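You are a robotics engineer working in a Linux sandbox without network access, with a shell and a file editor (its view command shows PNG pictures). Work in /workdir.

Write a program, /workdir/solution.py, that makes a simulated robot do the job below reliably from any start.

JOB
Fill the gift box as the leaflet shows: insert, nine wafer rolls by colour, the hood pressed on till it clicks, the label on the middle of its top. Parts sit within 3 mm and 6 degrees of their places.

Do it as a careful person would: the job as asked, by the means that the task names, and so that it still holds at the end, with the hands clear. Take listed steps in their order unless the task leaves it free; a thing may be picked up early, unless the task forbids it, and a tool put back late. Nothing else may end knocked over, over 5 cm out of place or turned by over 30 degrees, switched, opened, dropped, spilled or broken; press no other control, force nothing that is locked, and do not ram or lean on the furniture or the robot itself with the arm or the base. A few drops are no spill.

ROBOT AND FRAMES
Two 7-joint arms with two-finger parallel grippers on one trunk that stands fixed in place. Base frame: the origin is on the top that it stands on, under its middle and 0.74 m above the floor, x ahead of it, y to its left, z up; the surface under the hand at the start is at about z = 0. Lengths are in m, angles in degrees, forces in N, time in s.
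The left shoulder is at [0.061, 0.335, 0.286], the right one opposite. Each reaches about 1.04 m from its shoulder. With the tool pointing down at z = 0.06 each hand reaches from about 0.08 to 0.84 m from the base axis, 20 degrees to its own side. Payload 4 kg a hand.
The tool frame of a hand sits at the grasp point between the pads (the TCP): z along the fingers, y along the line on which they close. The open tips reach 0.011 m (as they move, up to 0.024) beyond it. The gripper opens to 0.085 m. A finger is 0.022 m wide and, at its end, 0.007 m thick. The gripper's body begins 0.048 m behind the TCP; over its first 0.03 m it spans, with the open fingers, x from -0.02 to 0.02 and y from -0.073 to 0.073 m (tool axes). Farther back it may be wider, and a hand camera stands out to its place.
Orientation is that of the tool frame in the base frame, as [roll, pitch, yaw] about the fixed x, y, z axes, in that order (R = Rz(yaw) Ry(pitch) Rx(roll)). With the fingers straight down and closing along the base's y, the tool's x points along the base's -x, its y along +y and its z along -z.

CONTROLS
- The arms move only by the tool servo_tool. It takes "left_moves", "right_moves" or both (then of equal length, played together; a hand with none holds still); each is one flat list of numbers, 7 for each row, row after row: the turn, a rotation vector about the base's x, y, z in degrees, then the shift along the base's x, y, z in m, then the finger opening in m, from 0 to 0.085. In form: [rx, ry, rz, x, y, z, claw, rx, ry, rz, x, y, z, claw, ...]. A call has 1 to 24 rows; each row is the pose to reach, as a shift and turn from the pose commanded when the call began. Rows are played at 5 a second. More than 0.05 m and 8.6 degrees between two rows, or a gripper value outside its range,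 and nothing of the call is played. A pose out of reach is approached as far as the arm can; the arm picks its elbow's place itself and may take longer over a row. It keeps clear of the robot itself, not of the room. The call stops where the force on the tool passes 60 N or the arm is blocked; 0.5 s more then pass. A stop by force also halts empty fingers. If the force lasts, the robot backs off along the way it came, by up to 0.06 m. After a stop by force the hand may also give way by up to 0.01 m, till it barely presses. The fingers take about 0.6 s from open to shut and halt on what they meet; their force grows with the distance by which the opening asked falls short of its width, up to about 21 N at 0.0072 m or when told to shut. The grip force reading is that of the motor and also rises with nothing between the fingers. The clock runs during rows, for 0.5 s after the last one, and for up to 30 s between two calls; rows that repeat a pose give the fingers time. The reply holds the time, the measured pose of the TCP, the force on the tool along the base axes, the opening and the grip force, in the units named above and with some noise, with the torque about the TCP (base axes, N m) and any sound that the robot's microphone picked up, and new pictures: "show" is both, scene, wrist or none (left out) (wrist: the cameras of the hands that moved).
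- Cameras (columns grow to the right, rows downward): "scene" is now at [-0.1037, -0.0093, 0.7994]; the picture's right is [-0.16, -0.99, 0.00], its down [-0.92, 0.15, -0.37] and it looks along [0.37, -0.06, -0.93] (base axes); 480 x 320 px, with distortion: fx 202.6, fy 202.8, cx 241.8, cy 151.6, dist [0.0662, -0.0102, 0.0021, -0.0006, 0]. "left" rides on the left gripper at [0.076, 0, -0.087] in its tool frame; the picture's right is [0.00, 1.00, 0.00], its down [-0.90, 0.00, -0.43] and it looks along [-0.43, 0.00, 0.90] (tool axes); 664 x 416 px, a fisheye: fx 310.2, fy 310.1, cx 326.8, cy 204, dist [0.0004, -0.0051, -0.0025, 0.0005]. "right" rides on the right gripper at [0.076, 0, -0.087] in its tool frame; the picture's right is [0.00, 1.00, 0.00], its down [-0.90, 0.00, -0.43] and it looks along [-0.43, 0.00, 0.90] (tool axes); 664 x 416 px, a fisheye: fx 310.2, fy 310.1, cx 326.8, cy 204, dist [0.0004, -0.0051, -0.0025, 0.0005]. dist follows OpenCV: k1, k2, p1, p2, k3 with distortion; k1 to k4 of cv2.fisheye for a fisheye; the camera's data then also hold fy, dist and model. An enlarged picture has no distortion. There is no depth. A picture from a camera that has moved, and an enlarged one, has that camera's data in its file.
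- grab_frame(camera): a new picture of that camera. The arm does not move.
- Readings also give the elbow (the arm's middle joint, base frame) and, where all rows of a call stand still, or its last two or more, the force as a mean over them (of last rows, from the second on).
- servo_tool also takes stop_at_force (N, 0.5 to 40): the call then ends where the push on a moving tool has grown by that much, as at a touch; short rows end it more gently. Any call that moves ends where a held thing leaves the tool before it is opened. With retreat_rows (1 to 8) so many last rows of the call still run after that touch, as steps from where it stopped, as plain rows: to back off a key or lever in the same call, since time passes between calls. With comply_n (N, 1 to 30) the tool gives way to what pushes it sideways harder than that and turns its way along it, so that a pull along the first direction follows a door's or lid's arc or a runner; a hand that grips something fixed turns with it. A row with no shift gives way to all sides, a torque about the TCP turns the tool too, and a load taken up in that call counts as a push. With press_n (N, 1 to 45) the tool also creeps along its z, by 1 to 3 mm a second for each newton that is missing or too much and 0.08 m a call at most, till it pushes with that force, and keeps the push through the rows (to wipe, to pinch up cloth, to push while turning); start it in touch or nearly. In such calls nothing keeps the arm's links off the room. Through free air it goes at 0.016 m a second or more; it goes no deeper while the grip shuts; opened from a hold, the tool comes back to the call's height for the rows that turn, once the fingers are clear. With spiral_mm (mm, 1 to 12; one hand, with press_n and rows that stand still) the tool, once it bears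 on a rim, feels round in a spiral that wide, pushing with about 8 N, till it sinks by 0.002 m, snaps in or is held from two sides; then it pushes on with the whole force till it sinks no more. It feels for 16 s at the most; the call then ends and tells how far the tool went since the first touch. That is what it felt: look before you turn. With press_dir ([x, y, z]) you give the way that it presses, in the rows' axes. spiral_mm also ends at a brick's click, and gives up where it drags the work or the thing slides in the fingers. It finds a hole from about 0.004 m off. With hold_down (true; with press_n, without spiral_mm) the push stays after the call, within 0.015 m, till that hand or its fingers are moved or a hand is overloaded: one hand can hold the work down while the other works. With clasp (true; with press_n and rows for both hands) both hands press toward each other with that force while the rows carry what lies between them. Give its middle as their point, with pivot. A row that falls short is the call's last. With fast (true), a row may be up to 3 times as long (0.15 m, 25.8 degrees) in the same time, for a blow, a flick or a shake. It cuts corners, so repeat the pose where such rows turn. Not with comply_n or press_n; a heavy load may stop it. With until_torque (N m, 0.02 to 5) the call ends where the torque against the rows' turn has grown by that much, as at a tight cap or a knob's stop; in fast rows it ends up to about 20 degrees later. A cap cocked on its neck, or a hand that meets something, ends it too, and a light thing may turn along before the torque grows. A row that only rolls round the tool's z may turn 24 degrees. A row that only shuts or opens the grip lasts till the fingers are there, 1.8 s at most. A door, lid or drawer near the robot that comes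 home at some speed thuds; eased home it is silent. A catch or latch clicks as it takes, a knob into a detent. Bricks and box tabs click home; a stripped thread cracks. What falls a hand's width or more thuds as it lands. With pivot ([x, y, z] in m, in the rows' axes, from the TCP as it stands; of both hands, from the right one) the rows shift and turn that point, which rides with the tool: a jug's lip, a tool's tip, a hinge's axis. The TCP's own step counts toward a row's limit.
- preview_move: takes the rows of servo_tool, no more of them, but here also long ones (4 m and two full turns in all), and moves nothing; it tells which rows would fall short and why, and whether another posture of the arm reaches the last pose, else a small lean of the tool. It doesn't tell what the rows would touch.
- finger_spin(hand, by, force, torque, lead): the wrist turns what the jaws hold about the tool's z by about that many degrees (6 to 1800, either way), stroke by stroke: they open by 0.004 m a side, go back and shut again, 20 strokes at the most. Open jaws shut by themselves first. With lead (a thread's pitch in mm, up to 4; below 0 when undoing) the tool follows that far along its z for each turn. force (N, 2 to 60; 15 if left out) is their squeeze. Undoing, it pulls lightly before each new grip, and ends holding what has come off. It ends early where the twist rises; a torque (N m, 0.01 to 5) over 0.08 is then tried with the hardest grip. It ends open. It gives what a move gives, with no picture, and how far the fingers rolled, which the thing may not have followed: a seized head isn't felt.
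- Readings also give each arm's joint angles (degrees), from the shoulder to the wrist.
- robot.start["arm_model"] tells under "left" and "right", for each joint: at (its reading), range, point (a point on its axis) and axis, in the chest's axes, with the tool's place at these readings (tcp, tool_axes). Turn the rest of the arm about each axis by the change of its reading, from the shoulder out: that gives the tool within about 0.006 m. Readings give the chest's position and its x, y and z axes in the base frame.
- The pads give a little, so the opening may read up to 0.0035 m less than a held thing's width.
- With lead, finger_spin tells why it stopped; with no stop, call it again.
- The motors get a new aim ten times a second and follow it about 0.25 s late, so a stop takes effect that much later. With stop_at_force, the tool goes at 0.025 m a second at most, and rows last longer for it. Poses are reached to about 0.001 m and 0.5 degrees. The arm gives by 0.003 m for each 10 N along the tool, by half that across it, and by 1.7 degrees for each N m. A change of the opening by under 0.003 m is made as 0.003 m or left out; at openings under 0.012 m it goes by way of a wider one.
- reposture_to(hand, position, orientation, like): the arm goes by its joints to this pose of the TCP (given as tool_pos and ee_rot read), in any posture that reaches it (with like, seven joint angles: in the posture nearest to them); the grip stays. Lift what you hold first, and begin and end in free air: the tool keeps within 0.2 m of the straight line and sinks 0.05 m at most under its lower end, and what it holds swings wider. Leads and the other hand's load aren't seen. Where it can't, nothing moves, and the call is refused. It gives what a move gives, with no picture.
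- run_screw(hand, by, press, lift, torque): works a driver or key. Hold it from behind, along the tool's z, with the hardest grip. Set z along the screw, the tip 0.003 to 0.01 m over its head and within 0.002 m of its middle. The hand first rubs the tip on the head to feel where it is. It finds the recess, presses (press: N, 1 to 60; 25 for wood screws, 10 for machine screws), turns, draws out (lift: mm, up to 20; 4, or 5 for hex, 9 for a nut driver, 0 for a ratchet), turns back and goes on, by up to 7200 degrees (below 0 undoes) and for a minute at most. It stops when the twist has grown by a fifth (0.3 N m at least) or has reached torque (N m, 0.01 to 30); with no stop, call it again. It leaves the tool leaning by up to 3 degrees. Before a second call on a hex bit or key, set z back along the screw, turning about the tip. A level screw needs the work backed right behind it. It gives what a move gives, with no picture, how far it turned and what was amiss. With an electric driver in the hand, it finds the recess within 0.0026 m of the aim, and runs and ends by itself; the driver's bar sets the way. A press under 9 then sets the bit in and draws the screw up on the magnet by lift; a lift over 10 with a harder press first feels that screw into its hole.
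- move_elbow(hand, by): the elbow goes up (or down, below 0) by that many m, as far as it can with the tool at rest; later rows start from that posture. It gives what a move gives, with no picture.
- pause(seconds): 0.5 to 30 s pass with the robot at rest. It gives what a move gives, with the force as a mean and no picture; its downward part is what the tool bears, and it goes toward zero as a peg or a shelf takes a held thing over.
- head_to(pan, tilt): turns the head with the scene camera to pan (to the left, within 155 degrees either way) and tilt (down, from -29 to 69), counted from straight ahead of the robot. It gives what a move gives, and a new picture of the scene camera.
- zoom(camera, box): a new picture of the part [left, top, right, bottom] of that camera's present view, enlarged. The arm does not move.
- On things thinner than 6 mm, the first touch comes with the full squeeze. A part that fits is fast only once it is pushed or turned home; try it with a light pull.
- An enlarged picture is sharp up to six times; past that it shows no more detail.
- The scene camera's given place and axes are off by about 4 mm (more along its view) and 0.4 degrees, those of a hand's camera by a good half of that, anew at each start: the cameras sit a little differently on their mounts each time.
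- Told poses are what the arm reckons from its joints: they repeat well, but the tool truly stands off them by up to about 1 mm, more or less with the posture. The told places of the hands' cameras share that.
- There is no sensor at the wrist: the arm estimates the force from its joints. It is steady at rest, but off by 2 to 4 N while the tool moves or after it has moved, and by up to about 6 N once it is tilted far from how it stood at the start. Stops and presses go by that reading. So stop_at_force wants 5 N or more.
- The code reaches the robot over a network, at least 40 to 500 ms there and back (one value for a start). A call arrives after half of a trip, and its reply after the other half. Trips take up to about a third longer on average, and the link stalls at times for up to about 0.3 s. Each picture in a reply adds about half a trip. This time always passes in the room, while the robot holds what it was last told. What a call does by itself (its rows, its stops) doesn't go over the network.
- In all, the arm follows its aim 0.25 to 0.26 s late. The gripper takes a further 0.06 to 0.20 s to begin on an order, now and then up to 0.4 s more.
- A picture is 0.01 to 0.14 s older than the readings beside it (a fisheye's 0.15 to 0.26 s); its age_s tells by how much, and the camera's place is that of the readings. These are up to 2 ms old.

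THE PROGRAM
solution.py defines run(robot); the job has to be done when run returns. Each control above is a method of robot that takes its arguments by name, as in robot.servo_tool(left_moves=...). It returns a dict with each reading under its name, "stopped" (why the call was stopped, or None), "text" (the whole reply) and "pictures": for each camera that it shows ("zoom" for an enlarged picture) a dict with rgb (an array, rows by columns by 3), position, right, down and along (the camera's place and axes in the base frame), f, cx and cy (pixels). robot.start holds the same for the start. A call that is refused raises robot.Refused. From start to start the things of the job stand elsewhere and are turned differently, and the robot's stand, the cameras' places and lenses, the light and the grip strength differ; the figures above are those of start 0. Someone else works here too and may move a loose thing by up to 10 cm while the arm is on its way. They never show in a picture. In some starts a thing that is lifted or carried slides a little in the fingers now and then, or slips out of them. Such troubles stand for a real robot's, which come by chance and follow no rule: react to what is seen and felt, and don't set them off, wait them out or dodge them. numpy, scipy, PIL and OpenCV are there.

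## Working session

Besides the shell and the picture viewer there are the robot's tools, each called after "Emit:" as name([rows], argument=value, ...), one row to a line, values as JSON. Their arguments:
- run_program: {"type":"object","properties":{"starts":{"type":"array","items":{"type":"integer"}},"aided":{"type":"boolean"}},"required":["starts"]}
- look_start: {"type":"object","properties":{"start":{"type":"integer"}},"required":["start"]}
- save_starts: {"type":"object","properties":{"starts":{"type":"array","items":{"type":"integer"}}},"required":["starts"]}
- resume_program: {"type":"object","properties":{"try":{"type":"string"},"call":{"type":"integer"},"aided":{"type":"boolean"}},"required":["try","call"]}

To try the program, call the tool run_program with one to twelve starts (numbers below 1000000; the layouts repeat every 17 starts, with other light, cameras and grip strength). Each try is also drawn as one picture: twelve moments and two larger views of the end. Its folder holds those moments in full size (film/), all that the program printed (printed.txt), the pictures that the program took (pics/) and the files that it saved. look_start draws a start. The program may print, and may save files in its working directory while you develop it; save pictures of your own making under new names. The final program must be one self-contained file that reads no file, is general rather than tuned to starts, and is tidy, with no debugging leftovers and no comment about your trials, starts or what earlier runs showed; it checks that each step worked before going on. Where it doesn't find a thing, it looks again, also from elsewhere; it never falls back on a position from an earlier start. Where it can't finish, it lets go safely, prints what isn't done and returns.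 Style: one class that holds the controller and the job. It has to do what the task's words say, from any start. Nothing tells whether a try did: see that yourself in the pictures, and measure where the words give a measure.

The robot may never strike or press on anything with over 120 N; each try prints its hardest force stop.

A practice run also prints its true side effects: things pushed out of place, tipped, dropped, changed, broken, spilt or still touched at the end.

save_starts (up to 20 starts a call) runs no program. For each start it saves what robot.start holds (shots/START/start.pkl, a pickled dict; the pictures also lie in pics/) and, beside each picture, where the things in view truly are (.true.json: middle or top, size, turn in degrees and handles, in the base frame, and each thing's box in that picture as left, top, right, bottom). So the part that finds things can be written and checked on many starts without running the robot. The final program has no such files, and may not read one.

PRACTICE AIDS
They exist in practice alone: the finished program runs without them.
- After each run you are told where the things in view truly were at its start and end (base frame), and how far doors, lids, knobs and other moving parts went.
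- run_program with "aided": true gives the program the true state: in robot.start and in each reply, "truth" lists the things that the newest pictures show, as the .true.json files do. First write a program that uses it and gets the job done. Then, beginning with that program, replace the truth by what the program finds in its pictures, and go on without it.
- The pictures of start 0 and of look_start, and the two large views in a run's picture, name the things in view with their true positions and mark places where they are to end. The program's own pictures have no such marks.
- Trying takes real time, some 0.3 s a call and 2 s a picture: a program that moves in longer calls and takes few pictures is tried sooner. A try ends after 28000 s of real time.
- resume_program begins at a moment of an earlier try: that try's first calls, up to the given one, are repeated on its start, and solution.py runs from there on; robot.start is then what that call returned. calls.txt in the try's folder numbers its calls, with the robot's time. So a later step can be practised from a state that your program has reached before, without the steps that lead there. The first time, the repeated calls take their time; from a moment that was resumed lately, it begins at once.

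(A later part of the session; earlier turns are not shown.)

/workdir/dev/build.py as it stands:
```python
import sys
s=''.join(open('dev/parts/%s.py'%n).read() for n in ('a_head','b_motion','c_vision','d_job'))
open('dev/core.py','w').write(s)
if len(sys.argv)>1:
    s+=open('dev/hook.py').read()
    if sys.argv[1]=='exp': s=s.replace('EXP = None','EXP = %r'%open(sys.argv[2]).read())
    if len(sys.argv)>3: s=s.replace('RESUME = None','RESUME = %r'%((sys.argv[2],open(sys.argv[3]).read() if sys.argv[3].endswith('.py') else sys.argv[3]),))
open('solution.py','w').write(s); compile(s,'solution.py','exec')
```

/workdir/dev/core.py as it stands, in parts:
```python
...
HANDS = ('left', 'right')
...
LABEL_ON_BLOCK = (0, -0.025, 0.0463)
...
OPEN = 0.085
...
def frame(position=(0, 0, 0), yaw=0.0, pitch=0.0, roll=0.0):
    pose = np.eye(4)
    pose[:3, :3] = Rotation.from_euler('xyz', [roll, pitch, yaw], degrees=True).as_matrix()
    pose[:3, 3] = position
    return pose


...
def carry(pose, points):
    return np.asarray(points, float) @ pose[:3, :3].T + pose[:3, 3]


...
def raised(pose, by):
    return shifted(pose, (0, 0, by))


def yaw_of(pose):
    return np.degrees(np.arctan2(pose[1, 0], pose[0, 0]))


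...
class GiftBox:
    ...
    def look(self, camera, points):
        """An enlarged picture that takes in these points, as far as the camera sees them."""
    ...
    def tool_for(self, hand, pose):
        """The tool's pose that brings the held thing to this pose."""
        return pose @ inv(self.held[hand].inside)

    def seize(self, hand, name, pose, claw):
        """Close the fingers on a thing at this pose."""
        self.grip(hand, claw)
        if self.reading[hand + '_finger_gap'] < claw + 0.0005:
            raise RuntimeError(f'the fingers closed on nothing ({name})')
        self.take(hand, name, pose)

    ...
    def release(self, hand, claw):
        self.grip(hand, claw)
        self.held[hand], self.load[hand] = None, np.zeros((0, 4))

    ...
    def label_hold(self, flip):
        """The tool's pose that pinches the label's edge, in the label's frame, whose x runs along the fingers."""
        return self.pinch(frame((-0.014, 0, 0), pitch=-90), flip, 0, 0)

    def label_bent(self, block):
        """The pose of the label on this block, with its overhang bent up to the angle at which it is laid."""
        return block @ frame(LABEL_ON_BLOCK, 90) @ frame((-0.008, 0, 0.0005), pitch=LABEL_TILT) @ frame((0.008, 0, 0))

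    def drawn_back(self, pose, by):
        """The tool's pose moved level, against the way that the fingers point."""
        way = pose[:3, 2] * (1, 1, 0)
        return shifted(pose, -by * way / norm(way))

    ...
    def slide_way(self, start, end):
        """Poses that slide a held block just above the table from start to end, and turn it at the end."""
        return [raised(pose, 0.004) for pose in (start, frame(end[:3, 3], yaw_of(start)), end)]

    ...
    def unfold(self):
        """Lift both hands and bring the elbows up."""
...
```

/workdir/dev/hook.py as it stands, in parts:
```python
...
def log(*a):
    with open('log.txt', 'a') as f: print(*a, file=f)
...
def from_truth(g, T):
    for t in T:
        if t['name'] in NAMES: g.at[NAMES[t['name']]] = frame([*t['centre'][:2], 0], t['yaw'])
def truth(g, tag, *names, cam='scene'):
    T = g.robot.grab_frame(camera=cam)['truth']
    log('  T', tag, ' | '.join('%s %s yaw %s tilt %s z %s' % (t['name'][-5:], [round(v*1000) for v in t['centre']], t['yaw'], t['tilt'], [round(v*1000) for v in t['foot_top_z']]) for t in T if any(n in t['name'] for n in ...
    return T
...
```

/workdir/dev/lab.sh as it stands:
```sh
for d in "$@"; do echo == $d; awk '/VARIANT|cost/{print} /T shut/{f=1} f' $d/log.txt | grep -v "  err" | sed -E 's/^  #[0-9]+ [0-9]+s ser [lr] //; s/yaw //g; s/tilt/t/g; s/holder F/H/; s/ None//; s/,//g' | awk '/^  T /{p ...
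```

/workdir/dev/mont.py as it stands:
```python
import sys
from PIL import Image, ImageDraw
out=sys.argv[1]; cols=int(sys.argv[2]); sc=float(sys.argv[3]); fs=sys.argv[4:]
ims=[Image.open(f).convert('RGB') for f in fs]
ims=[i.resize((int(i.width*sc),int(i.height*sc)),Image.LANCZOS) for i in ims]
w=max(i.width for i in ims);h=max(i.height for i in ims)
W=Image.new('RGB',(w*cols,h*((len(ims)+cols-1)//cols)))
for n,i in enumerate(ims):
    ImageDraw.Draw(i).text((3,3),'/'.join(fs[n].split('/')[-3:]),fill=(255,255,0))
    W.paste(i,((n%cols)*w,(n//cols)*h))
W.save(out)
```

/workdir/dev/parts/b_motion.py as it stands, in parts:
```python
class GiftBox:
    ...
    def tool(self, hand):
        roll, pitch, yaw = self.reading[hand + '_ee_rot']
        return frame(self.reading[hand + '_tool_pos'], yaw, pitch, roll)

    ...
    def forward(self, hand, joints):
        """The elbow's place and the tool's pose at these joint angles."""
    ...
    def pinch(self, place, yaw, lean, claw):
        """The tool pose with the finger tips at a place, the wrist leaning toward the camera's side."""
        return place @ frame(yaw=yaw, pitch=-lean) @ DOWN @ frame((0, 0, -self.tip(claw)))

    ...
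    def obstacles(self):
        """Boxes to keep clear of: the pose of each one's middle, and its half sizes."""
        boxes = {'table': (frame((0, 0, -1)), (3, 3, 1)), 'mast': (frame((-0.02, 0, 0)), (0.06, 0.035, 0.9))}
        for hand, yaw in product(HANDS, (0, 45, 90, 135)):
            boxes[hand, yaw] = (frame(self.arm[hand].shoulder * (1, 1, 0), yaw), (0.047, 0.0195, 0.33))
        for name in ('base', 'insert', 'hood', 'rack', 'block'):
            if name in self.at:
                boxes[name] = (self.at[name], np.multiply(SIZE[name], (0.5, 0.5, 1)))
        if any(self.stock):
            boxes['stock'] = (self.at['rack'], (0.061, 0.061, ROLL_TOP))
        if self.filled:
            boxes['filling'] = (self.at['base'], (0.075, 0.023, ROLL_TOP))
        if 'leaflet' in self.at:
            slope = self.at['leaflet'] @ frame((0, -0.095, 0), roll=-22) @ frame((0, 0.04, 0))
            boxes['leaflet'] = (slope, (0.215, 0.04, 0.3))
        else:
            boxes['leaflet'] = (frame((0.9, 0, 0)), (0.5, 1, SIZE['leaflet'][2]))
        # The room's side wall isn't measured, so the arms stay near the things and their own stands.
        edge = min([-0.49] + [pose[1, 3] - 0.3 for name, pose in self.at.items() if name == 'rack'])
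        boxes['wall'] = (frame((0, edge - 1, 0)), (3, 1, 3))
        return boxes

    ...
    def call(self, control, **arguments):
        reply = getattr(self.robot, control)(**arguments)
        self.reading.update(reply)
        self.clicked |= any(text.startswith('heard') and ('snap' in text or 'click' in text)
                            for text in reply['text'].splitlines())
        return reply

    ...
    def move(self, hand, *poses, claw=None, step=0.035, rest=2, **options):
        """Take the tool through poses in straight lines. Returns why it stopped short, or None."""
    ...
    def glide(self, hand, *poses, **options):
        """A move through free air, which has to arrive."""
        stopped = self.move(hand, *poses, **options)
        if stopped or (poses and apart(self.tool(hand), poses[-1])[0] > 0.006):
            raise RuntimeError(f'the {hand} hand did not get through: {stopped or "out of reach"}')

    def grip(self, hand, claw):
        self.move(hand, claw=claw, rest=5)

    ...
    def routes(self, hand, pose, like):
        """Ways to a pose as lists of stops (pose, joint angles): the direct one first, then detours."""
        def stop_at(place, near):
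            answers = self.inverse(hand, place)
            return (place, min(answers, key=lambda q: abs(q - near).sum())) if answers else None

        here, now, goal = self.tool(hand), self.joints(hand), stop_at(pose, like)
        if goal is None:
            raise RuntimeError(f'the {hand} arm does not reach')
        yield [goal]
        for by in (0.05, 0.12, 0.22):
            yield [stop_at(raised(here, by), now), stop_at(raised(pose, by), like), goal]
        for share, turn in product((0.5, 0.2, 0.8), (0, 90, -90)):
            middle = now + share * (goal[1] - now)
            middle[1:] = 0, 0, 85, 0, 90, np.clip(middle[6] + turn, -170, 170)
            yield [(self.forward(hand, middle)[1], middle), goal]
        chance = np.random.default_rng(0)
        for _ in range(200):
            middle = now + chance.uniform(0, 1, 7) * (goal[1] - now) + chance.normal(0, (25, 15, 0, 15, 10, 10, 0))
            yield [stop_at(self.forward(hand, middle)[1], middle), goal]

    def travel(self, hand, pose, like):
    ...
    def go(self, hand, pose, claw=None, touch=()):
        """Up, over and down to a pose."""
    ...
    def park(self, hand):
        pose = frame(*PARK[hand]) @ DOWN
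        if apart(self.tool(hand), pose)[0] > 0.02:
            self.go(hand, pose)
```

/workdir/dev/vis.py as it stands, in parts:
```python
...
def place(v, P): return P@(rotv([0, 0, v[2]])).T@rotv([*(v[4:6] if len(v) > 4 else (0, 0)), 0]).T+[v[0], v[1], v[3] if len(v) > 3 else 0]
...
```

Emit:
run_program(starts=[145,179,196,213], aided=true)

```text
start 145: the program ran to its end; ended at 95 s after 44 calls; force stops 0; side effects: gift label block is still touched; gift label is still touched; picture: runs/024_start145/film.png
truly, at the start (base frame, m): gift box base middle [0.311, -0.085, 0.01], turned -28.0 degrees; holed insert middle [0.245, 0.183, 0.015], turned 78.0 degrees; pink wafer roll middle [0.265, -0.268, 0.048], turned -90.0 degrees; pink wafer roll middle [0.265, -0.32, 0.048], turned -90.0 degrees; pink wafer roll middle [0.265, -0.372, 0.048], turned -90.0 degrees; pink wafer roll middle [0.315, -0.268, 0.048], turned -90.0 degrees; chocolate wafer roll middle [0.315, -0.32, 0.048], turned -90.0 degrees; chocolate wafer roll middle [0.315, -0.372, 0.048], turned -90.0 degrees; green wafer roll middle [0.365, -0.268, 0.048], turned -90.0 degrees; green wafer roll middle [0.365, -0.32, 0.048], turned -90.0 degrees; green wafer roll middle [0.365, -0.372, 0.048], turned -90.0 degrees; gift label middle [0.448, 0.015, 0.046], turned -100.0 degrees; clear hood middle [0.35, 0.142, 0.043], turned -99.0 degrees; label block middle [0.474, 0.011, 0.023], turned -100.0 degrees; leaflet middle [0.644, -0.022, 0.133], turned -90.0 degrees; roll rack middle [0.315, -0.32, 0.015], turned -90.0 degrees
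truly, at the end (base frame, m): gift box base middle [0.311, -0.085, 0.01], turned -28.0 degrees; holed insert middle [0.245, 0.183, 0.015], turned 78.0 degrees; pink wafer roll middle [0.265, -0.268, 0.048], turned -90.0 degrees; pink wafer roll middle [0.265, -0.32, 0.048], turned -90.0 degrees; pink wafer roll middle [0.265, -0.372, 0.048], turned -90.0 degrees; pink wafer roll middle [0.315, -0.268, 0.048], turned -90.0 degrees; chocolate wafer roll middle [0.315, -0.32, 0.048], turned -90.0 degrees; chocolate wafer roll middle [0.315, -0.372, 0.048], turned -90.0 degrees; green wafer roll middle [0.365, -0.267, 0.048], turned -89.0 degrees; green wafer roll middle [0.365, -0.32, 0.048], turned -90.0 degrees; green wafer roll middle [0.365, -0.372, 0.048], turned -90.0 degrees; gift label middle [0.468, -0.018, 0.064], turned -11.0 degrees; clear hood middle [0.35, 0.142, 0.043], turned -99.0 degrees; label block middle [0.472, 0.002, 0.034], turned -11.0 degrees; leaflet middle [0.644, -0.022, 0.133], turned -90.0 degrees; roll rack middle [0.315, -0.32, 0.015], turned -90.0 degrees

start 179: the program ran to its end; ended at 73 s after 45 calls; force stops 0; side effects: gift label block is still touched; gift label is still touched; picture: runs/024_start179/film.png
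truly, at the start (base frame, m): gift box base middle [0.311, -0.085, 0.01], turned -28.0 degrees; holed insert middle [0.245, 0.183, 0.015], turned 78.0 degrees; pink wafer roll middle [0.265, -0.268, 0.048], turned -90.0 degrees; pink wafer roll middle [0.265, -0.32, 0.048], turned -90.0 degrees; pink wafer roll middle [0.265, -0.372, 0.048], turned -90.0 degrees; pink wafer roll middle [0.315, -0.268, 0.048], turned -90.0 degrees; chocolate wafer roll middle [0.315, -0.32, 0.048], turned -90.0 degrees; chocolate wafer roll middle [0.315, -0.372, 0.048], turned -90.0 degrees; green wafer roll middle [0.365, -0.268, 0.048], turned -90.0 degrees; green wafer roll middle [0.365, -0.32, 0.048], turned -90.0 degrees; green wafer roll middle [0.365, -0.372, 0.048], turned -90.0 degrees; gift label middle [0.448, 0.015, 0.046], turned -100.0 degrees; clear hood middle [0.35, 0.142, 0.043], turned -99.0 degrees; label block middle [0.474, 0.011, 0.023], turned -100.0 degrees; leaflet middle [0.644, -0.022, 0.133], turned -90.0 degrees; roll rack middle [0.315, -0.32, 0.015], turned -90.0 degrees
truly, at the end (base frame, m): gift box base middle [0.311, -0.085, 0.01], turned -28.0 degrees; holed insert middle [0.245, 0.183, 0.015], turned 78.0 degrees; pink wafer roll middle [0.265, -0.268, 0.048], turned -90.0 degrees; pink wafer roll middle [0.265, -0.32, 0.048], turned -90.0 degrees; pink wafer roll middle [0.265, -0.372, 0.048], turned -90.0 degrees; pink wafer roll middle [0.315, -0.268, 0.048], turned -90.0 degrees; chocolate wafer roll middle [0.315, -0.32, 0.048], turned -90.0 degrees; chocolate wafer roll middle [0.315, -0.372, 0.048], turned -90.0 degrees; green wafer roll middle [0.365, -0.267, 0.047], turned -90.0 degrees; green wafer roll middle [0.365, -0.32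, 0.048], turned -90.0 degrees; green wafer roll middle [0.365, -0.372, 0.048], turned -90.0 degrees; gift label middle [0.471, -0.011, 0.057], turned -9.0 degrees; clear hood middle [0.35, 0.142, 0.043], turned -99.0 degrees; label block middle [0.475, 0.01, 0.028], turned -9.0 degrees; leaflet middle [0.644, -0.022, 0.133], turned -90.0 degrees; roll rack middle [0.315, -0.32, 0.015], turned -90.0 degrees

start 196: the program ran to its end; ended at 52 s after 17 calls; force stops 0; side effects: gift label block is still touched; picture: runs/024_start196/film.png
truly, at the start (base frame, m): gift box base middle [0.311, -0.084, 0.01], turned -28.0 degrees; holed insert middle [0.245, 0.183, 0.015], turned 78.0 degrees; pink wafer roll middle [0.265, -0.268, 0.048], turned -90.0 degrees; pink wafer roll middle [0.265, -0.32, 0.048], turned -90.0 degrees; pink wafer roll middle [0.265, -0.372, 0.048], turned -90.0 degrees; pink wafer roll middle [0.315, -0.268, 0.048], turned -90.0 degrees; chocolate wafer roll middle [0.315, -0.32, 0.048], turned -90.0 degrees; chocolate wafer roll middle [0.315, -0.372, 0.048], turned -90.0 degrees; green wafer roll middle [0.365, -0.268, 0.048], turned -90.0 degrees; green wafer roll middle [0.365, -0.32, 0.048], turned -90.0 degrees; green wafer roll middle [0.365, -0.372, 0.048], turned -90.0 degrees; gift label middle [0.448, 0.015, 0.046], turned -99.0 degrees; clear hood middle [0.35, 0.142, 0.043], turned -99.0 degrees; leaflet middle [0.644, -0.021, 0.133], turned -90.0 degrees; label block middle [0.474, 0.011, 0.023], turned -99.0 degrees; roll rack middle [0.315, -0.32, 0.015], turned -90.0 degrees
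truly, at the end (base frame, m): gift box base middle [0.311, -0.084, 0.01], turned -28.0 degrees; holed insert middle [0.245, 0.183, 0.015], turned 78.0 degrees; pink wafer roll middle [0.265, -0.268, 0.048], turned -90.0 degrees; pink wafer roll middle [0.265, -0.32, 0.048], turned -90.0 degrees; pink wafer roll middle [0.265, -0.372, 0.048], turned -90.0 degrees; pink wafer roll middle [0.315, -0.268, 0.048], turned -90.0 degrees; chocolate wafer roll middle [0.315, -0.32, 0.048], turned -90.0 degrees; chocolate wafer roll middle [0.315, -0.372, 0.048], turned -90.0 degrees; green wafer roll middle [0.365, -0.268, 0.048], turned -90.0 degrees; green wafer roll middle [0.365, -0.32, 0.048], turned -90.0 degrees; green wafer roll middle [0.365, -0.372, 0.048], turned -90.0 degrees; gift label middle [0.468, -0.013, 0.046], turned -10.0 degrees; clear hood middle [0.35, 0.142, 0.043], turned -99.0 degrees; label block middle [0.472, 0.013, 0.023], turned -10.0 degrees; leaflet middle [0.644, -0.021, 0.133], turned -90.0 degrees; roll rack middle [0.315, -0.32, 0.015], turned -90.0 degrees
^^^^^^^^^^^^^^^
  File "solution.py", line 423, in travel
    self.swing(hand, place, joints)
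    ~~~~~~~~~~^^^^^^^^^^^^^^^^^^^^^
  File "solution.py", line 376, in swing
    raise RuntimeError(f'the {hand} arm was stopped: {reply["stopped"]}')
RuntimeError: the right arm was stopped: stopped (right hand): the arm was blocked (hand on something outside); the commanded pose is now the measured one

start 213: the program ran to its end; ended at 85 s after 44 calls; force stops 0; side effects: gift label block is still touched; gift label is still touched; picture: runs/024_start213/film.png
truly, at the start (base frame, m): gift box base middle [0.311, -0.085, 0.01], turned -28.0 degrees; holed insert middle [0.245, 0.183, 0.015], turned 78.0 degrees; pink wafer roll middle [0.265, -0.268, 0.048], turned -90.0 degrees; pink wafer roll middle [0.265, -0.32, 0.048], turned -90.0 degrees; pink wafer roll middle [0.265, -0.372, 0.048], turned -90.0 degrees; pink wafer roll middle [0.315, -0.268, 0.048], turned -90.0 degrees; chocolate wafer roll middle [0.315, -0.32, 0.048], turned -90.0 degrees; chocolate wafer roll middle [0.315, -0.372, 0.048], turned -90.0 degrees; green wafer roll middle [0.365, -0.268, 0.048], turned -90.0 degrees; green wafer roll middle [0.365, -0.32, 0.048], turned -90.0 degrees; green wafer roll middle [0.365, -0.372, 0.048], turned -90.0 degrees; gift label middle [0.448, 0.015, 0.046], turned -100.0 degrees; clear hood middle [0.35, 0.142, 0.043], turned -99.0 degrees; leaflet middle [0.644, -0.022, 0.133], turned -90.0 degrees; label block middle [0.474, 0.011, 0.023], turned -100.0 degrees; roll rack middle [0.315, -0.32, 0.015], turned -90.0 degrees
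truly, at the end (base frame, m): gift box base middle [0.311, -0.085, 0.01], turned -28.0 degrees; holed insert middle [0.245, 0.183, 0.015], turned 78.0 degrees; pink wafer roll middle [0.265, -0.268, 0.048], turned -90.0 degrees; pink wafer roll middle [0.265, -0.32, 0.048], turned -90.0 degrees; pink wafer roll middle [0.265, -0.372, 0.048], turned -90.0 degrees; pink wafer roll middle [0.315, -0.268, 0.048], turned -90.0 degrees; chocolate wafer roll middle [0.315, -0.32, 0.048], turned -90.0 degrees; chocolate wafer roll middle [0.315, -0.372, 0.048], turned -90.0 degrees; green wafer roll middle [0.365, -0.267, 0.048], turned -90.0 degrees; green wafer roll middle [0.365, -0.32, 0.048], turned -90.0 degrees; green wafer roll middle [0.365, -0.372, 0.048], turned -90.0 degrees; gift label middle [0.467, -0.023, 0.055], turned -10.0 degrees; clear hood middle [0.35, 0.142, 0.043], turned -99.0 degrees; label block middle [0.472, 0.002, 0.03], turned -10.0 degrees; leaflet middle [0.644, -0.022, 0.133], turned -90.0 degrees; roll rack middle [0.315, -0.32, 0.015], turned -90.0 degrees
```

```bash
cd /workdir; bash dev/lab.sh runs/024_start* | cut -c1-200
```

```text
== runs/024_start145
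 VARIANT up cost (np.float64(18.63856922602794) array([ -1.1464 63.0656 0. 121.2795 79.6208 -70.7221 94.5385])) [0.019 0.2901 0.4817 0.5053 0.4818 0.4818 0.0528 0.0556 0.0794 0.0538 0.0363 0.2397 0.11
 [461.7 -49.9 59.2] F [1.4 -3.7 -7.9] g 0.5 33.9 TQ [0.17 0.28 -0.08] H [0.7 1.8 4.6] [-0.4 0.2 0.01] T up 1 label [469 -13 51] -10.0 t 0 z [47 56] | block [473 12 26] -10.0 t 0 z [3 49]
 [461.9 -49.6 61.9] F [1.5 -4.7 -11.5] g 0.5 32.9 TQ [0.09 0.2 -0.27] H [0.6 2.3 7.9] [-0.38 0.27 -0.06] T up 2 label [469 -13 54] -10.0 t 2 z [49 58] | block [474 11 27] -10.0 t 2 z [3 51]
 [462.1 -49.7 64.5] F [3.0 -3.5 -14.0] g 0.5 33.6 TQ [0.1 0.06 -0.15] H [0.0 0.8 9.3] [-0.31 0.21 -0.07] T up 3 label [469 -13 56] -10.0 t 4 z [52 61] | block [474 10 29] -10.0 t 4 z [3 54]
 [461.5 -48.8 68.0] F [3.3 -0.7 -13.9] g 0.5 34.0 TQ [-0.17 0.22 -0.27] H [-1.1 -0.6 12.0] [-0.27 0.23 -0.12] T up 4 label [469 -12 59] -10.0 t 9 z [53 64] | block [473 9 30] -10.0 t 9 z [3 57]
 [461.8 -49.4 71.2] F [4.4 1.4 -18.3] g 0.5 33.8 TQ [-0.04 0.04 -0.14] H [-2.5 -1.6 14.4] [-0.46 0.15 0.07] T up 5 label [469 -13 61] -10.0 t 11 z [54 67] | block [473 7 31] -10.0 t 11 z [3 60]
 [461.7 -49.6 72.3] F [5.3 2.4 -19.7] g 0.8 33.7 TQ [0.03 0.06 -0.12] H [-3.1 -1.5 15.4] [-0.56 0.15 0.09] T up 6 label [469 -13 62] -10.0 t 12 z [55 68] | block [473 6 32] -10.0 t 12 z [3 61]
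 [461.4 -50.4 73.0] F [6.0 3.3 -19.8] g 0.5 33.4 TQ [-0.02 0.22 -0.16] H [-4.4 -3.1 15.6] [-0.48 0.04 0.06] T up 7 label [469 -14 62] -10.0 t 12 z [55 69] | block [473 6 32] -10.0 t 12 z [3 61]
 [460.8 -51.9 73.8] F [6.0 2.8 -21.0] g 0.8 34.3 TQ [0.17 0.23 -0.22] H [-4.0 -5.5 15.7] [-0.29 0.23 -0.14] T up 8 label [468 -15 63] -10.0 t 12 z [56 70] | block [472 4 33] -10.0 t 12 z [4 62]
 [460.1 -54.1 76.8] F [6.0 7.6 -20.4] g 0.8 33.7 TQ [-0.36 0.28 -0.52] H [-4.8 -8.2 17.0] [-0.3 0.22 -0.17] T lift label [468 -18 64] -11.0 t 12 z [57 72] | block [472 2 34] -11.0 t 12 z [5 63]
== runs/024_start179
 VARIANT yaw cost (np.float64(19.102997378890553) array([ -1.1654 63.0876 0. 121.3242 79.6092 -70.7401 94.6151])) [0.0188 0.2902 0.4816 0.5052 0.4818 0.4817 0.0529 0.0557 0.0794 0.0538 0.0362 0.2397 0
 [462.9 -50.0 56.6] F [-1.3 1.2 -2.0] g 0.3 16.6 TQ [-0.02 -0.08 -0.2] H [2.0 3.2 1.1] [-0.36 0.23 0.3] T 1 label [468 -13 48] -9.0 t 0 z [44 52] | block [472 12 23] -9.0 t 0 z [0 46]
 [464.3 -50.3 56.9] F [-3.4 1.3 -2.1] g 0.8 17.4 TQ [0.01 -0.15 -0.54] H [2.3 3.1 1.9] [-0.3 0.05 0.35] T 2 label [468 -13 48] -9.0 t 0 z [44 53] | block [473 12 23] -9.0 t 0 z [0 46]
 [465.5 -50.5 56.6] F [-5.0 1.4 -1.7] g 1.3 16.9 TQ [-0.12 -0.08 -0.63] H [3.4 3.8 2.6] [-0.18 0.16 0.32] T 3 label [469 -13 48] -9.0 t 0 z [44 52] | block [473 12 23] -9.0 t 0 z [0 46]
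 [466.7 -50.5 56.7] F [-4.9 0.1 -0.3] g 1.6 18.0 TQ [-0.21 0.06 -0.52] H [3.9 2.7 1.8] [-0.21 0.08 0.14] T 4 label [469 -13 48] -9.0 t 0 z [44 52] | block [473 12 23] -9.0 t 0 z [0 46]
 [468.4 -50.4 56.5] F [-5.0 -0.8 -0.6] g 1.6 17.8 TQ [-0.21 0.1 -0.4] H [4.6 3.1 2.9] [-0.3 0.03 0.19] T 5 label [469 -12 48] -9.0 t 0 z [44 52] | block [473 13 23] -9.0 t 0 z [0 46]
 [469.6 -50.1 56.6] F [-5.7 -0.5 -0.6] g 1.9 18.1 TQ [-0.1 0.05 -0.23] H [5.0 2.4 2.2] [-0.17 0.05 0.21] T 6 label [470 -12 48] -9.0 t 1 z [44 52] | block [474 13 23] -9.0 t 0 z [0 46]
 [471.0 -49.8 56.5] F [-6.0 -1.0 -0.4] g 1.9 18.5 TQ [-0.21 0.15 -0.2] H [4.7 2.2 1.7] [-0.09 0.02 0.24] T 7 label [470 -12 48] -9.0 t 0 z [44 52] | block [474 13 23] -9.0 t 0 z [0 46]
 [472.4 -49.9 56.1] F [-6.5 -0.8 -1.0] g 2.4 18.4 TQ [-0.28 0.17 -0.3] H [5.9 2.2 1.2] [-0.1 0.16 0.26] T 8 label [470 -12 48] -9.0 t 1 z [44 52] | block [475 13 23] -9.0 t 0 z [0 46]
 [472.6 -48.6 66.5] F [-4.5 2.8 -10.7] g 2.4 18.4 TQ [-0.35 0.19 -0.3] H [4.3 0.1 7.4] [-0.52 0.25 0.23] T lift label [471 -11 57] -9.0 t 9 z [51 63] | block [475 10 28] -9.0 t 9 z [0 55]
== runs/024_start196
== runs/024_start213
 VARIANT back cost (np.float64(18.684343296626857) array([ -1.1925 63.0868 0. 121.2709 79.6536 -70.7181 94.5567])) [0.0189 0.2899 0.4821 0.5057 0.4822 0.4821 0.0529 0.0557 0.0794 0.0538 0.0364 0.2398 
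 [461.4 -50.6 57.1] F [-3.7 1.8 1.4] g 0.4 33.4 TQ [-0.26 -0.21 -0.33] H [-1.3 -1.6 -0.9] [0.0 -0.08 0.18] T back 1 label [468 -14 48] -10.0 t 0 z [44 52] | block [472 12 23] -10.0 t 0 z [0 46]
 [461.2 -51.4 57.4] F [-3.9 4.0 0.9] g 0.4 33.7 TQ [-0.22 -0.22 -0.41] H [-1.0 -3.0 -0.6] [0.02 -0.01 0.35] T back 2 label [468 -14 48] -10.0 t 0 z [44 52] | block [472 11 23] -10.0 t 0 z [0 46]
 [460.6 -52.8 57.4] F [-4.1 6.4 2.2] g 0.4 33.4 TQ [-0.4 -0.18 -0.45] H [0.0 -4.8 -0.9] [-0.02 0.08 0.23] T back 3 label [467 -16 48] -10.0 t 0 z [44 53] | block [472 10 23] -10.0 t 0 z [0 46]
 [460.3 -54.1 56.9] F [-3.3 9.1 1.4] g 0.4 34.1 TQ [-0.27 -0.04 -0.32] H [-1.2 -6.1 -1.1] [0.04 -0.1 0.21] T back 4 label [467 -17 48] -10.0 t 0 z [44 52] | block [471 8 23] -10.0 t 0 z [0 46]
 [459.9 -55.8 57.7] F [-3.5 9.8 2.3] g 0.4 33.8 TQ [-0.28 -0.06 -0.19] H [-1.1 -8.0 -3.0] [-0.22 0.16 0.04] T back 5 label [466 -18 48] -10.0 t 0 z [44 53] | block [471 7 23] -10.0 t 0 z [0 46]
 [459.5 -57.2 57.5] F [-4.3 12.6 3.2] g 0.4 34.0 TQ [-0.23 0.01 -0.24] H [-1.0 -11.5 -3.6] [0.15 0.06 0.21] T back 6 label [466 -20 48] -10.0 t 0 z [44 52] | block [471 6 23] -10.0 t 0 z [0 46]
 [459.2 -58.9 57.6] F [-2.9 12.9 3.2] g 0.4 34.1 TQ [-0.23 0.0 0.11] H [-1.0 -13.1 -3.9] [0.16 -0.05 -0.06] T back 7 label [466 -21 48] -10.0 t 0 z [44 52] | block [471 4 24] -10.0 t 0 z [1 47]
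 [459.5 -60.5 57.6] F [-4.9 15.2 2.7] g 0.4 33.3 TQ [-0.18 -0.12 -0.1] H [-1.3 -15.2 -4.1] [0.26 -0.1 0.05] T back 8 label [466 -22 48] -10.0 t 1 z [45 52] | block [471 3 24] -10.0 t 1 z [1 47]
 [459.9 -61.7 64.8] F [-2.7 14.1 -7.4] g 0.4 34.1 TQ [-0.45 -0.22 -0.27] H [-1.5 -14.4 4.4] [-0.21 0.19 -0.13] T lift label [467 -23 55] -10.0 t 0 z [50 59] | block [471 2 30] -10.0 t 0 z [7 53]
```

```bash
cd /workdir
ls runs/023_start162/z*.png runs/024_start145/z*.png; python dev/mont.py /tmp/m.png 4 0.9 runs/023_start162/z*.png runs/024_start145/z*.png; grep -v "  err" runs/024_start196/log.txt | cut -c1-260 | sed -n 12,19p
```

```text
runs/023_start162/z024.png
runs/023_start162/z033.png
runs/023_start162/z042.png
runs/023_start162/z045.png
runs/024_start145/z023.png
runs/024_start145/z032.png
runs/024_start145/z041.png
runs/024_start145/z044.png
  #12 36s ser l [484.0, 9.4, 35.4] [180.0, 12.4, -9.2] F [1.1, 1.7, 0.3] g 85.1 0.0   
  #13 39s ser l [484.1, 9.5, 35.8] [179.9, 12.3, -9.2] F [0.8, 2.6, 0.8] g 70.0 29.5   
  #14 43s ser l [474.0, 22.5, 35.9] [179.9, 12.3, 80.8] F [0.8, 1.9, 0.1] g 70.0 29.7   
  T turned label [468, -13, 46] yaw -10.0 tilt 0 z [46, 47] | block [472, 13, 23] yaw -10.0 tilt 0 z [0, 46]
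cost (np.float64(14.649755162621016), array([ -1.045 ,  63.0923,   0.    , 121.2618,  79.5165, -70.7306,  94.5509])) [0.0189 0.2896 0.4814 0.5049 0.4814 0.4814 0.0529 0.0556 0.0794 0.0538 0.0364 0.2393 0.1156 0.0491 0.0657 0.2228 0.0418]
  #16 45s ser r [319.8, -340.2, 399.5] [-179.7, 0.0, -0.3] F [0.3, -2.0, 0.4] g 15.7 0.1   
  #17 52s rep r [516.7, -42.7, 742.4] [85.2, -49.8, 120.2] F [-1.4, -4.8, -2.2] g 15.7 0.0 [-2, -12, -30, 95, 21, 2, 12] STOP stopped (right hand): the arm was blocked (hand on something outside); the commanded pose is now the measured one ['stops so far: 1', 
Traceback (most recent call last):
```

View /tmp/m.png

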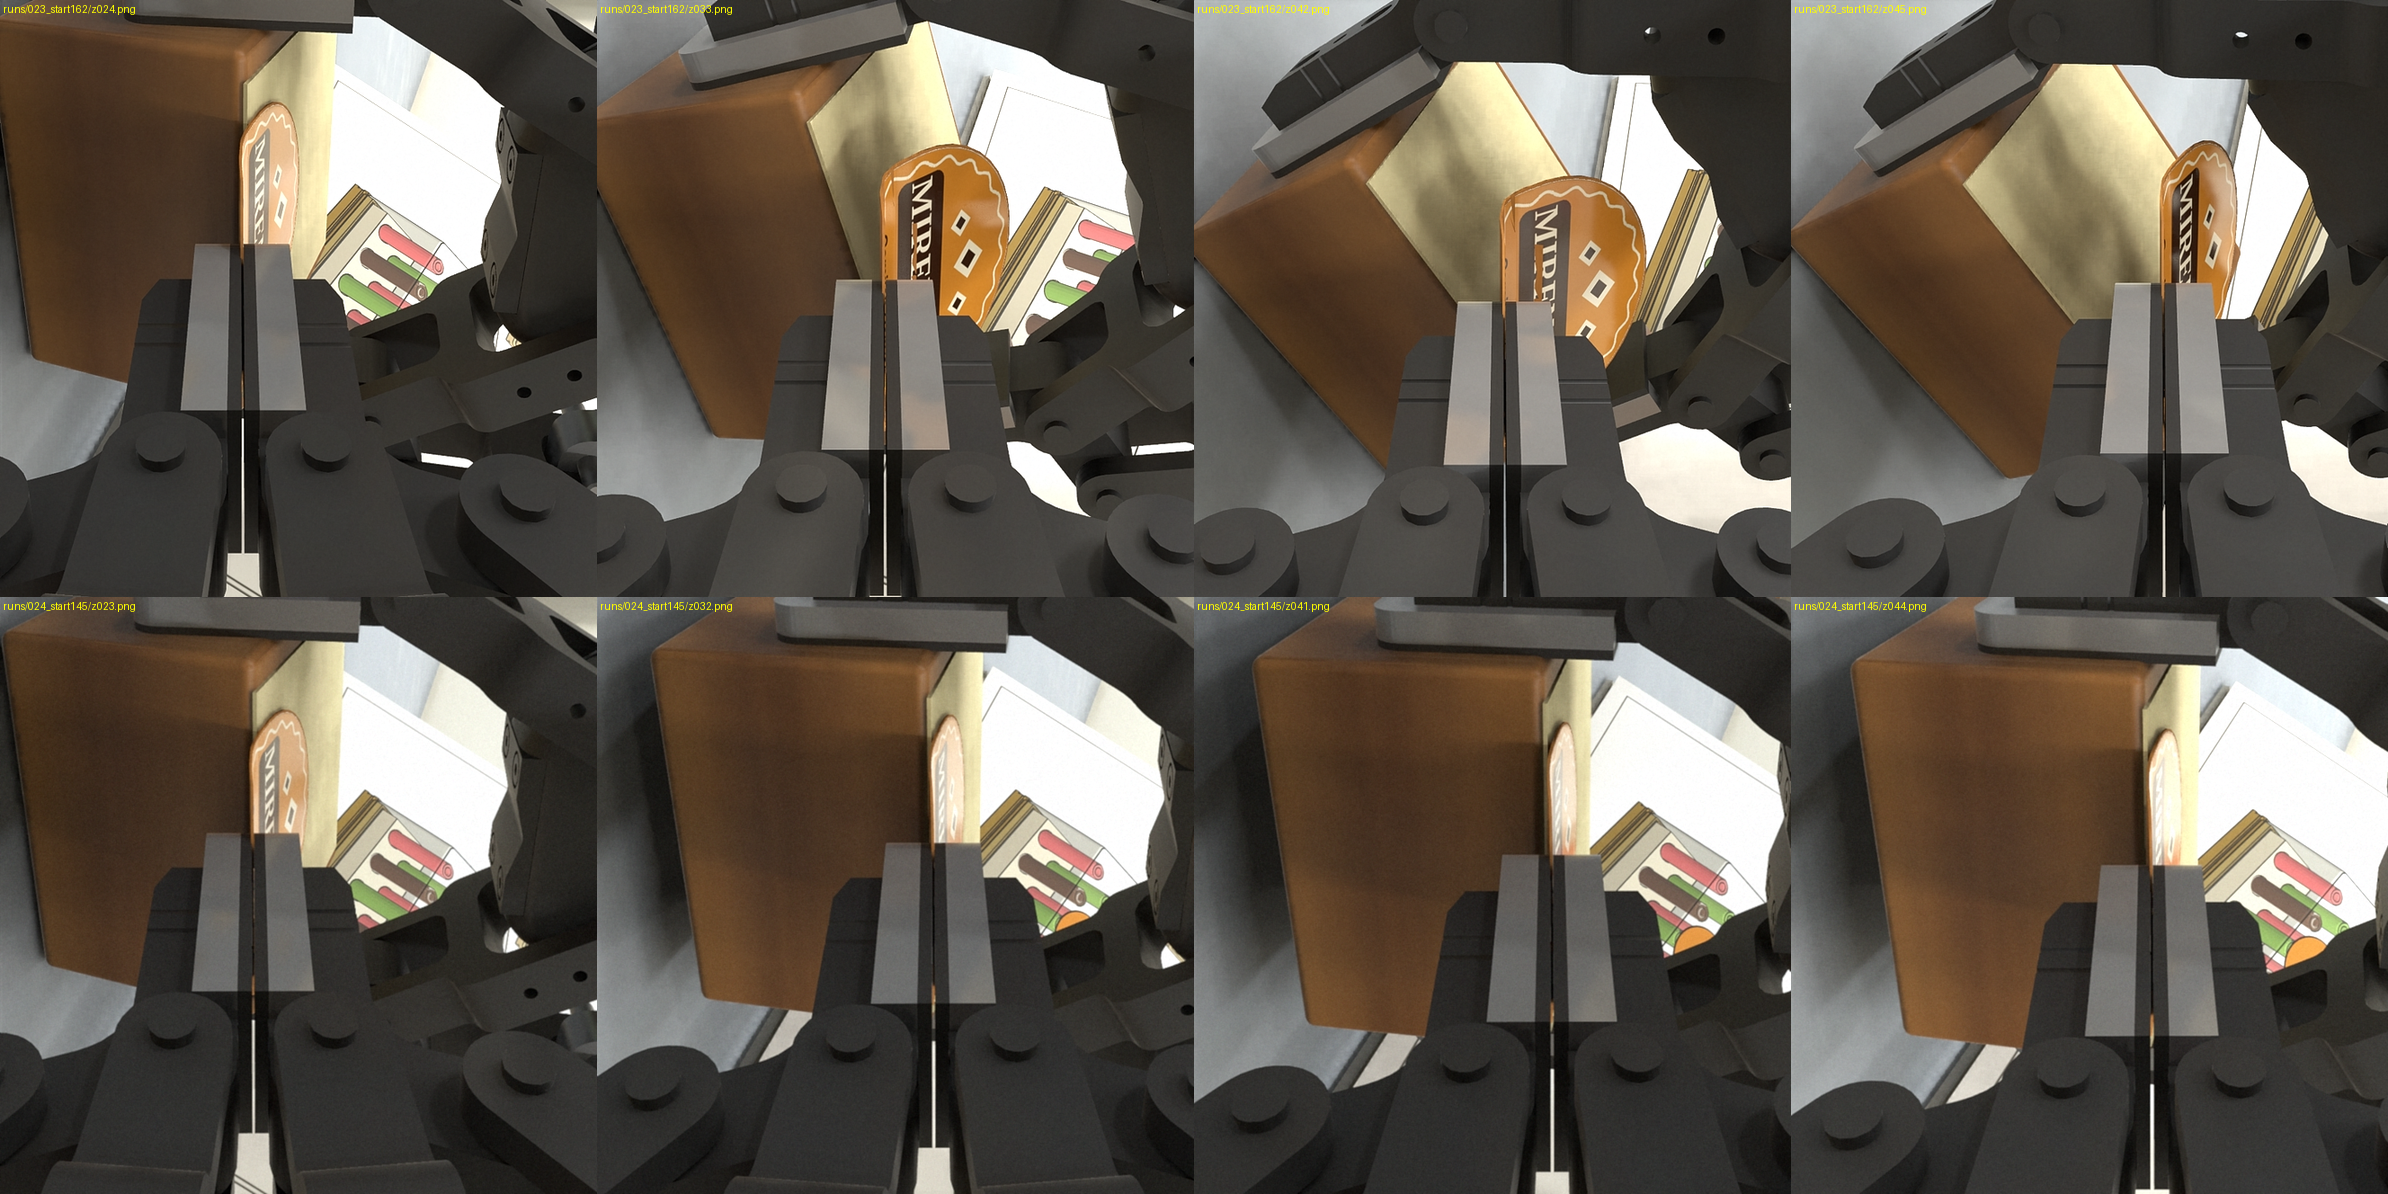

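```bash
cd /workdir && ls runs/024_start196/film; grep "#17" runs/024_start196/log.txt | cut -c200-600; tail -3 runs/024_start196/calls.txt; python dev/mont.py /tmp/m.png 3 1 $(ls runs/024_start196/film/* | tail -3); grep -v "  err" runs/024_start145/log.txt | cut -c1-200 | sed -n 16,21p;  grep -v "  err" runs/024_start213/log.txt | cut -c1-200 | sed -n 16,21p
```

```text
00_0s.png
01_6s.png
02_7s.png
03_15s.png
04_26s.png
05_28s.png
06_28s.png
07_34s.png
08_43s.png
09_43s.png
10_51s.png
11_52s.png
e commanded pose is now the measured one ['stops so far: 1', 'stopped (right hand): the arm was blocked (hand on something outside); the commanded pose is now the measured one']
15 43.2 s grab_frame
16 45.1 s servo_tool
17 51.5 s reposture_to
  #15 43s ser r [319.6, -339.7, 399.6] [-179.9, 0.0, 0.0] F [0.3, -0.6, -0.7] g 15.5 0.0   
  #16 54s rep r [309.9, 41.5, 807.2] [69.0, 52.4, 168.1] F [1.4, -0.9, -2.3] g 15.5 0.0 [14, -3, 0, 87, 78, -79, 50]  
  #17 58s rep r [449.1, -118.3, 162.3] [109.9, -0.1, 169.8] F [3.1, -0.8, -1.3] g 15.5 0.1 [-14, 45, -1, 125, 95, -69, 81]  
  #18 60s ser r [449.9, -119.3, 59.6] [112.6, -0.6, 170.0] F [2.4, -2.1, 7.6] g 15.5 0.1   
  #19 62s ser r [458.0, -68.7, 54.1] [107.6, 0.8, 170.1] F [1.7, -2.4, -2.5] g 15.5 0.1   
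  #20 64s ser r [461.2, -49.6, 57.5] [109.7, 0.2, 170.1] F [1.7, -1.5, -1.4] g 15.5 0.1 {'stop_at_force': 10}  
cost (np.float64(18.684343296626857), array([ -1.1925,  63.0868,   0.    , 121.2709,  79.6536, -70.7181,  94.5567])) [0.0189 0.2899 0.4821 0.5057 0.4822 0.4821 0.0529 0.0557 0.0794 0.0538 0.0364 0.239
  #16 45s ser r [319.9, -340.2, 399.6] [-180.0, 0.1, 0.0] F [-0.2, -1.0, 2.0] g 15.6 0.2   
  #17 52s rep r [449.6, -118.9, 163.4] [110.0, 0.0, 170.0] F [-4.1, -0.2, 1.2] g 15.6 0.1 [-12, 45, 0, 125, -84, 70, -98]  
  #18 54s ser r [449.3, -118.7, 59.7] [112.5, -0.9, 169.9] F [-4.4, 1.4, 12.4] g 15.6 0.1   
  #19 56s ser r [458.6, -69.2, 54.3] [107.3, 0.8, 170.1] F [-3.4, 0.8, 2.6] g 15.6 0.1   
  #20 58s ser r [461.4, -49.6, 57.2] [110.2, 0.3, 170.1] F [-4.8, -0.2, 2.4] g 15.6 0.1 {'stop_at_force': 10}  
```

View /workdir/runs/024_start196/film.png

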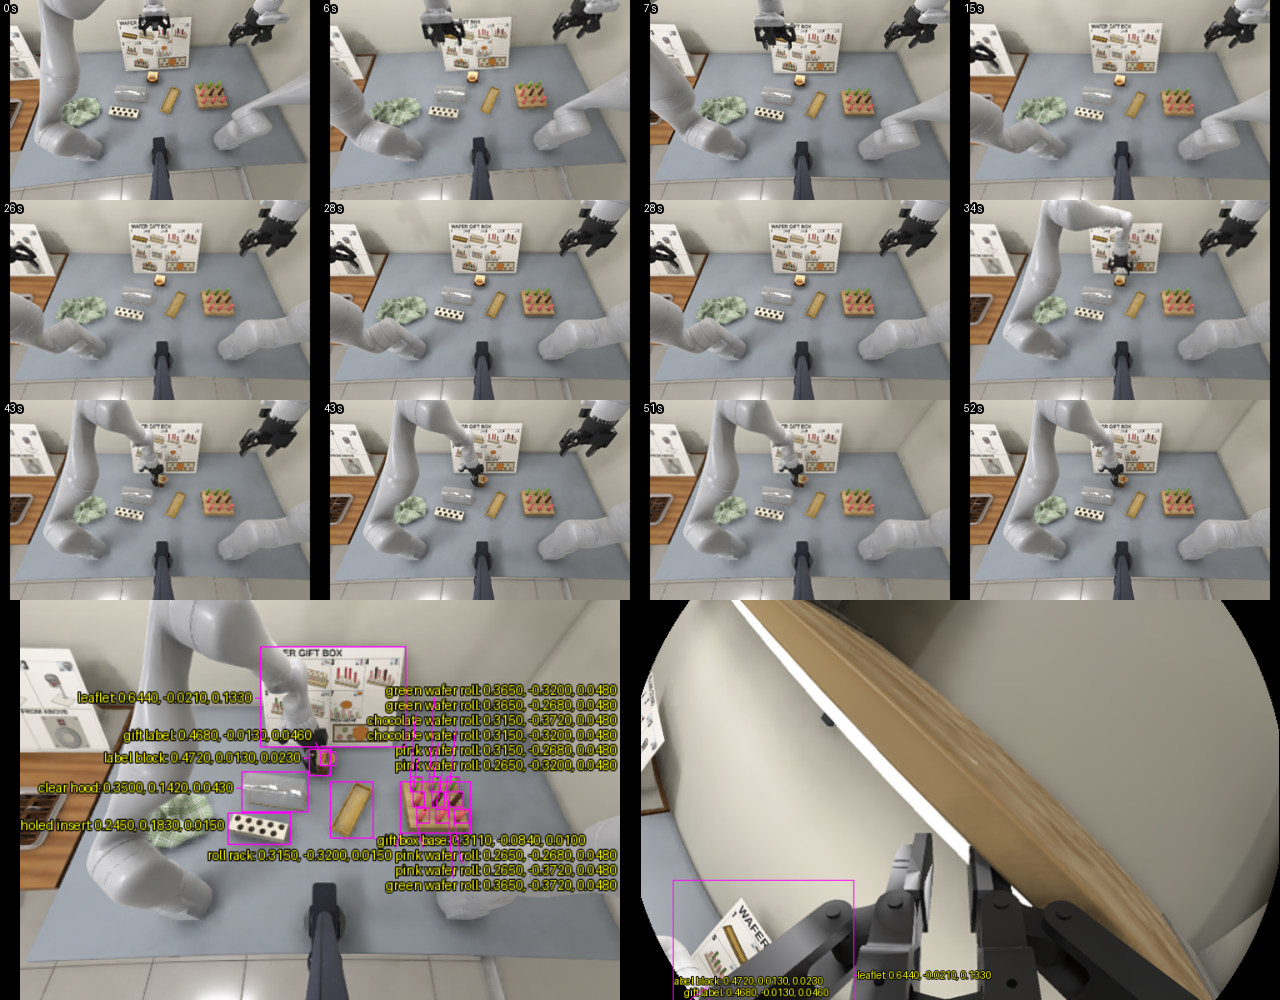

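```bash
cd /workdir
python - <<'E'
p='dev/parts/b_motion.py'; s=open(p).read()
s=s.replace('''            boxes['leaflet'] = (slope, (0.215, 0.04, 0.3))
''','''            boxes['leaflet'] = (slope, (0.215, 0.04, 0.3))
            boxes['shelf'] = (self.at['leaflet'] @ frame((0, 0.35, 1.2)), (2, 0.48, 0.48))
''')
s=s.replace('''            yield [stop_at(self.forward(hand, middle)[1], middle), goal]
''','''            place = self.forward(hand, middle)[1]
            if place[2, 3] < 0.55:
                yield [stop_at(place, middle), goal]
''')
open(p,'w').write(s)
E
cat > dev/e4.py <<'E'
V = {247:('deep',0,.0065,0), 264:('rolled',20,.014,0), 281:('deep',0,.005,1), 298:('roll',0,.014,1), 315:('deep',0,.009,0), 332:('roll',0,.014,1)}
way, roll, out, keep = V[K]; log('VARIANT', V[K])
g.unfold()
g.call('head_to', pan=0, tilt=60)
from_truth(g, g.robot.start['truth'])
for h in HANDS: g.park(h)
T = truth(g, 'start', 'label'); from_truth(g, T)
lab = [t for t in T if t['name']=='gift label'][0]
home = g.at['block'] = frame((*lab['centre'][:2], 0), yaw_of(g.at['block'])) @ frame((0,.025,0))
holder, hand, flip = 'left', 'right', -90
hold = g.pinch(frame((0, .004, 0.02)), -90, 12, .07)
spot = home @ frame(yaw=105)
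g.go(holder, raised(home@hold, .05), OPEN); g.glide(holder, home@hold, step=.01); g.seize(holder, 'block', home, .06); del g.at['block']
g.glide(holder, *[g.tool_for(holder, p) for p in g.slide_way(home, spot)+[spot]], step=.012)
if not keep: g.release(holder, OPEN); g.park(holder)
T = truth(g, 'turned', 'label'); lab = [t for t in T if t['name']=='gift label'][0]
spot = frame((*lab['centre'][:2], 0), lab['yaw']) @ frame((0,.025,0))
bent = g.label_bent(spot); grasp = bent @ frame((.014-out,0,0)) @ g.label_hold(flip) @ frame(yaw=roll)
g.go(hand, g.drawn_back(grasp, .04), .016)
g.glide(hand, g.drawn_back(grasp, .02), step=.015); g.move(hand, grasp, step=.005, stop_at_force=10)
g.grip(hand, 0)
def report(tag):
    r = g.reading; log('   TQ', r[hand+'_ft_torque'], 'holder F', r[holder+'_contact_force'], r[holder+'_ft_torque'], r.get('heard'))
    truth(g, tag, 'label')
def pic():
    g.table_tone[hand] = np.zeros(3, np.float32); g.look(hand, carry(spot@frame(LABEL_ON_BLOCK), list(product((-.03,.03),(-.03,.03),(-.01,.03)))))
report('first'); report('shut'); pic()
for i in range(1, 7):
    p = raised(grasp @ frame(yaw=2*i), .0005*i) if way == 'roll' else raised(grasp, .002*i)
    g.move(hand, p, step=.002, rest=3); report('%s %d' % (way, i))
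g.move(hand, raised(g.tool(hand), .012), step=.002); report('lift'); pic()
g.table_tone['scene'] = np.zeros(3, np.float32); g.call('head_to', pan=0, tilt=10)
E
python dev/build.py exp dev/e4.py
```

```text
(no output)
```

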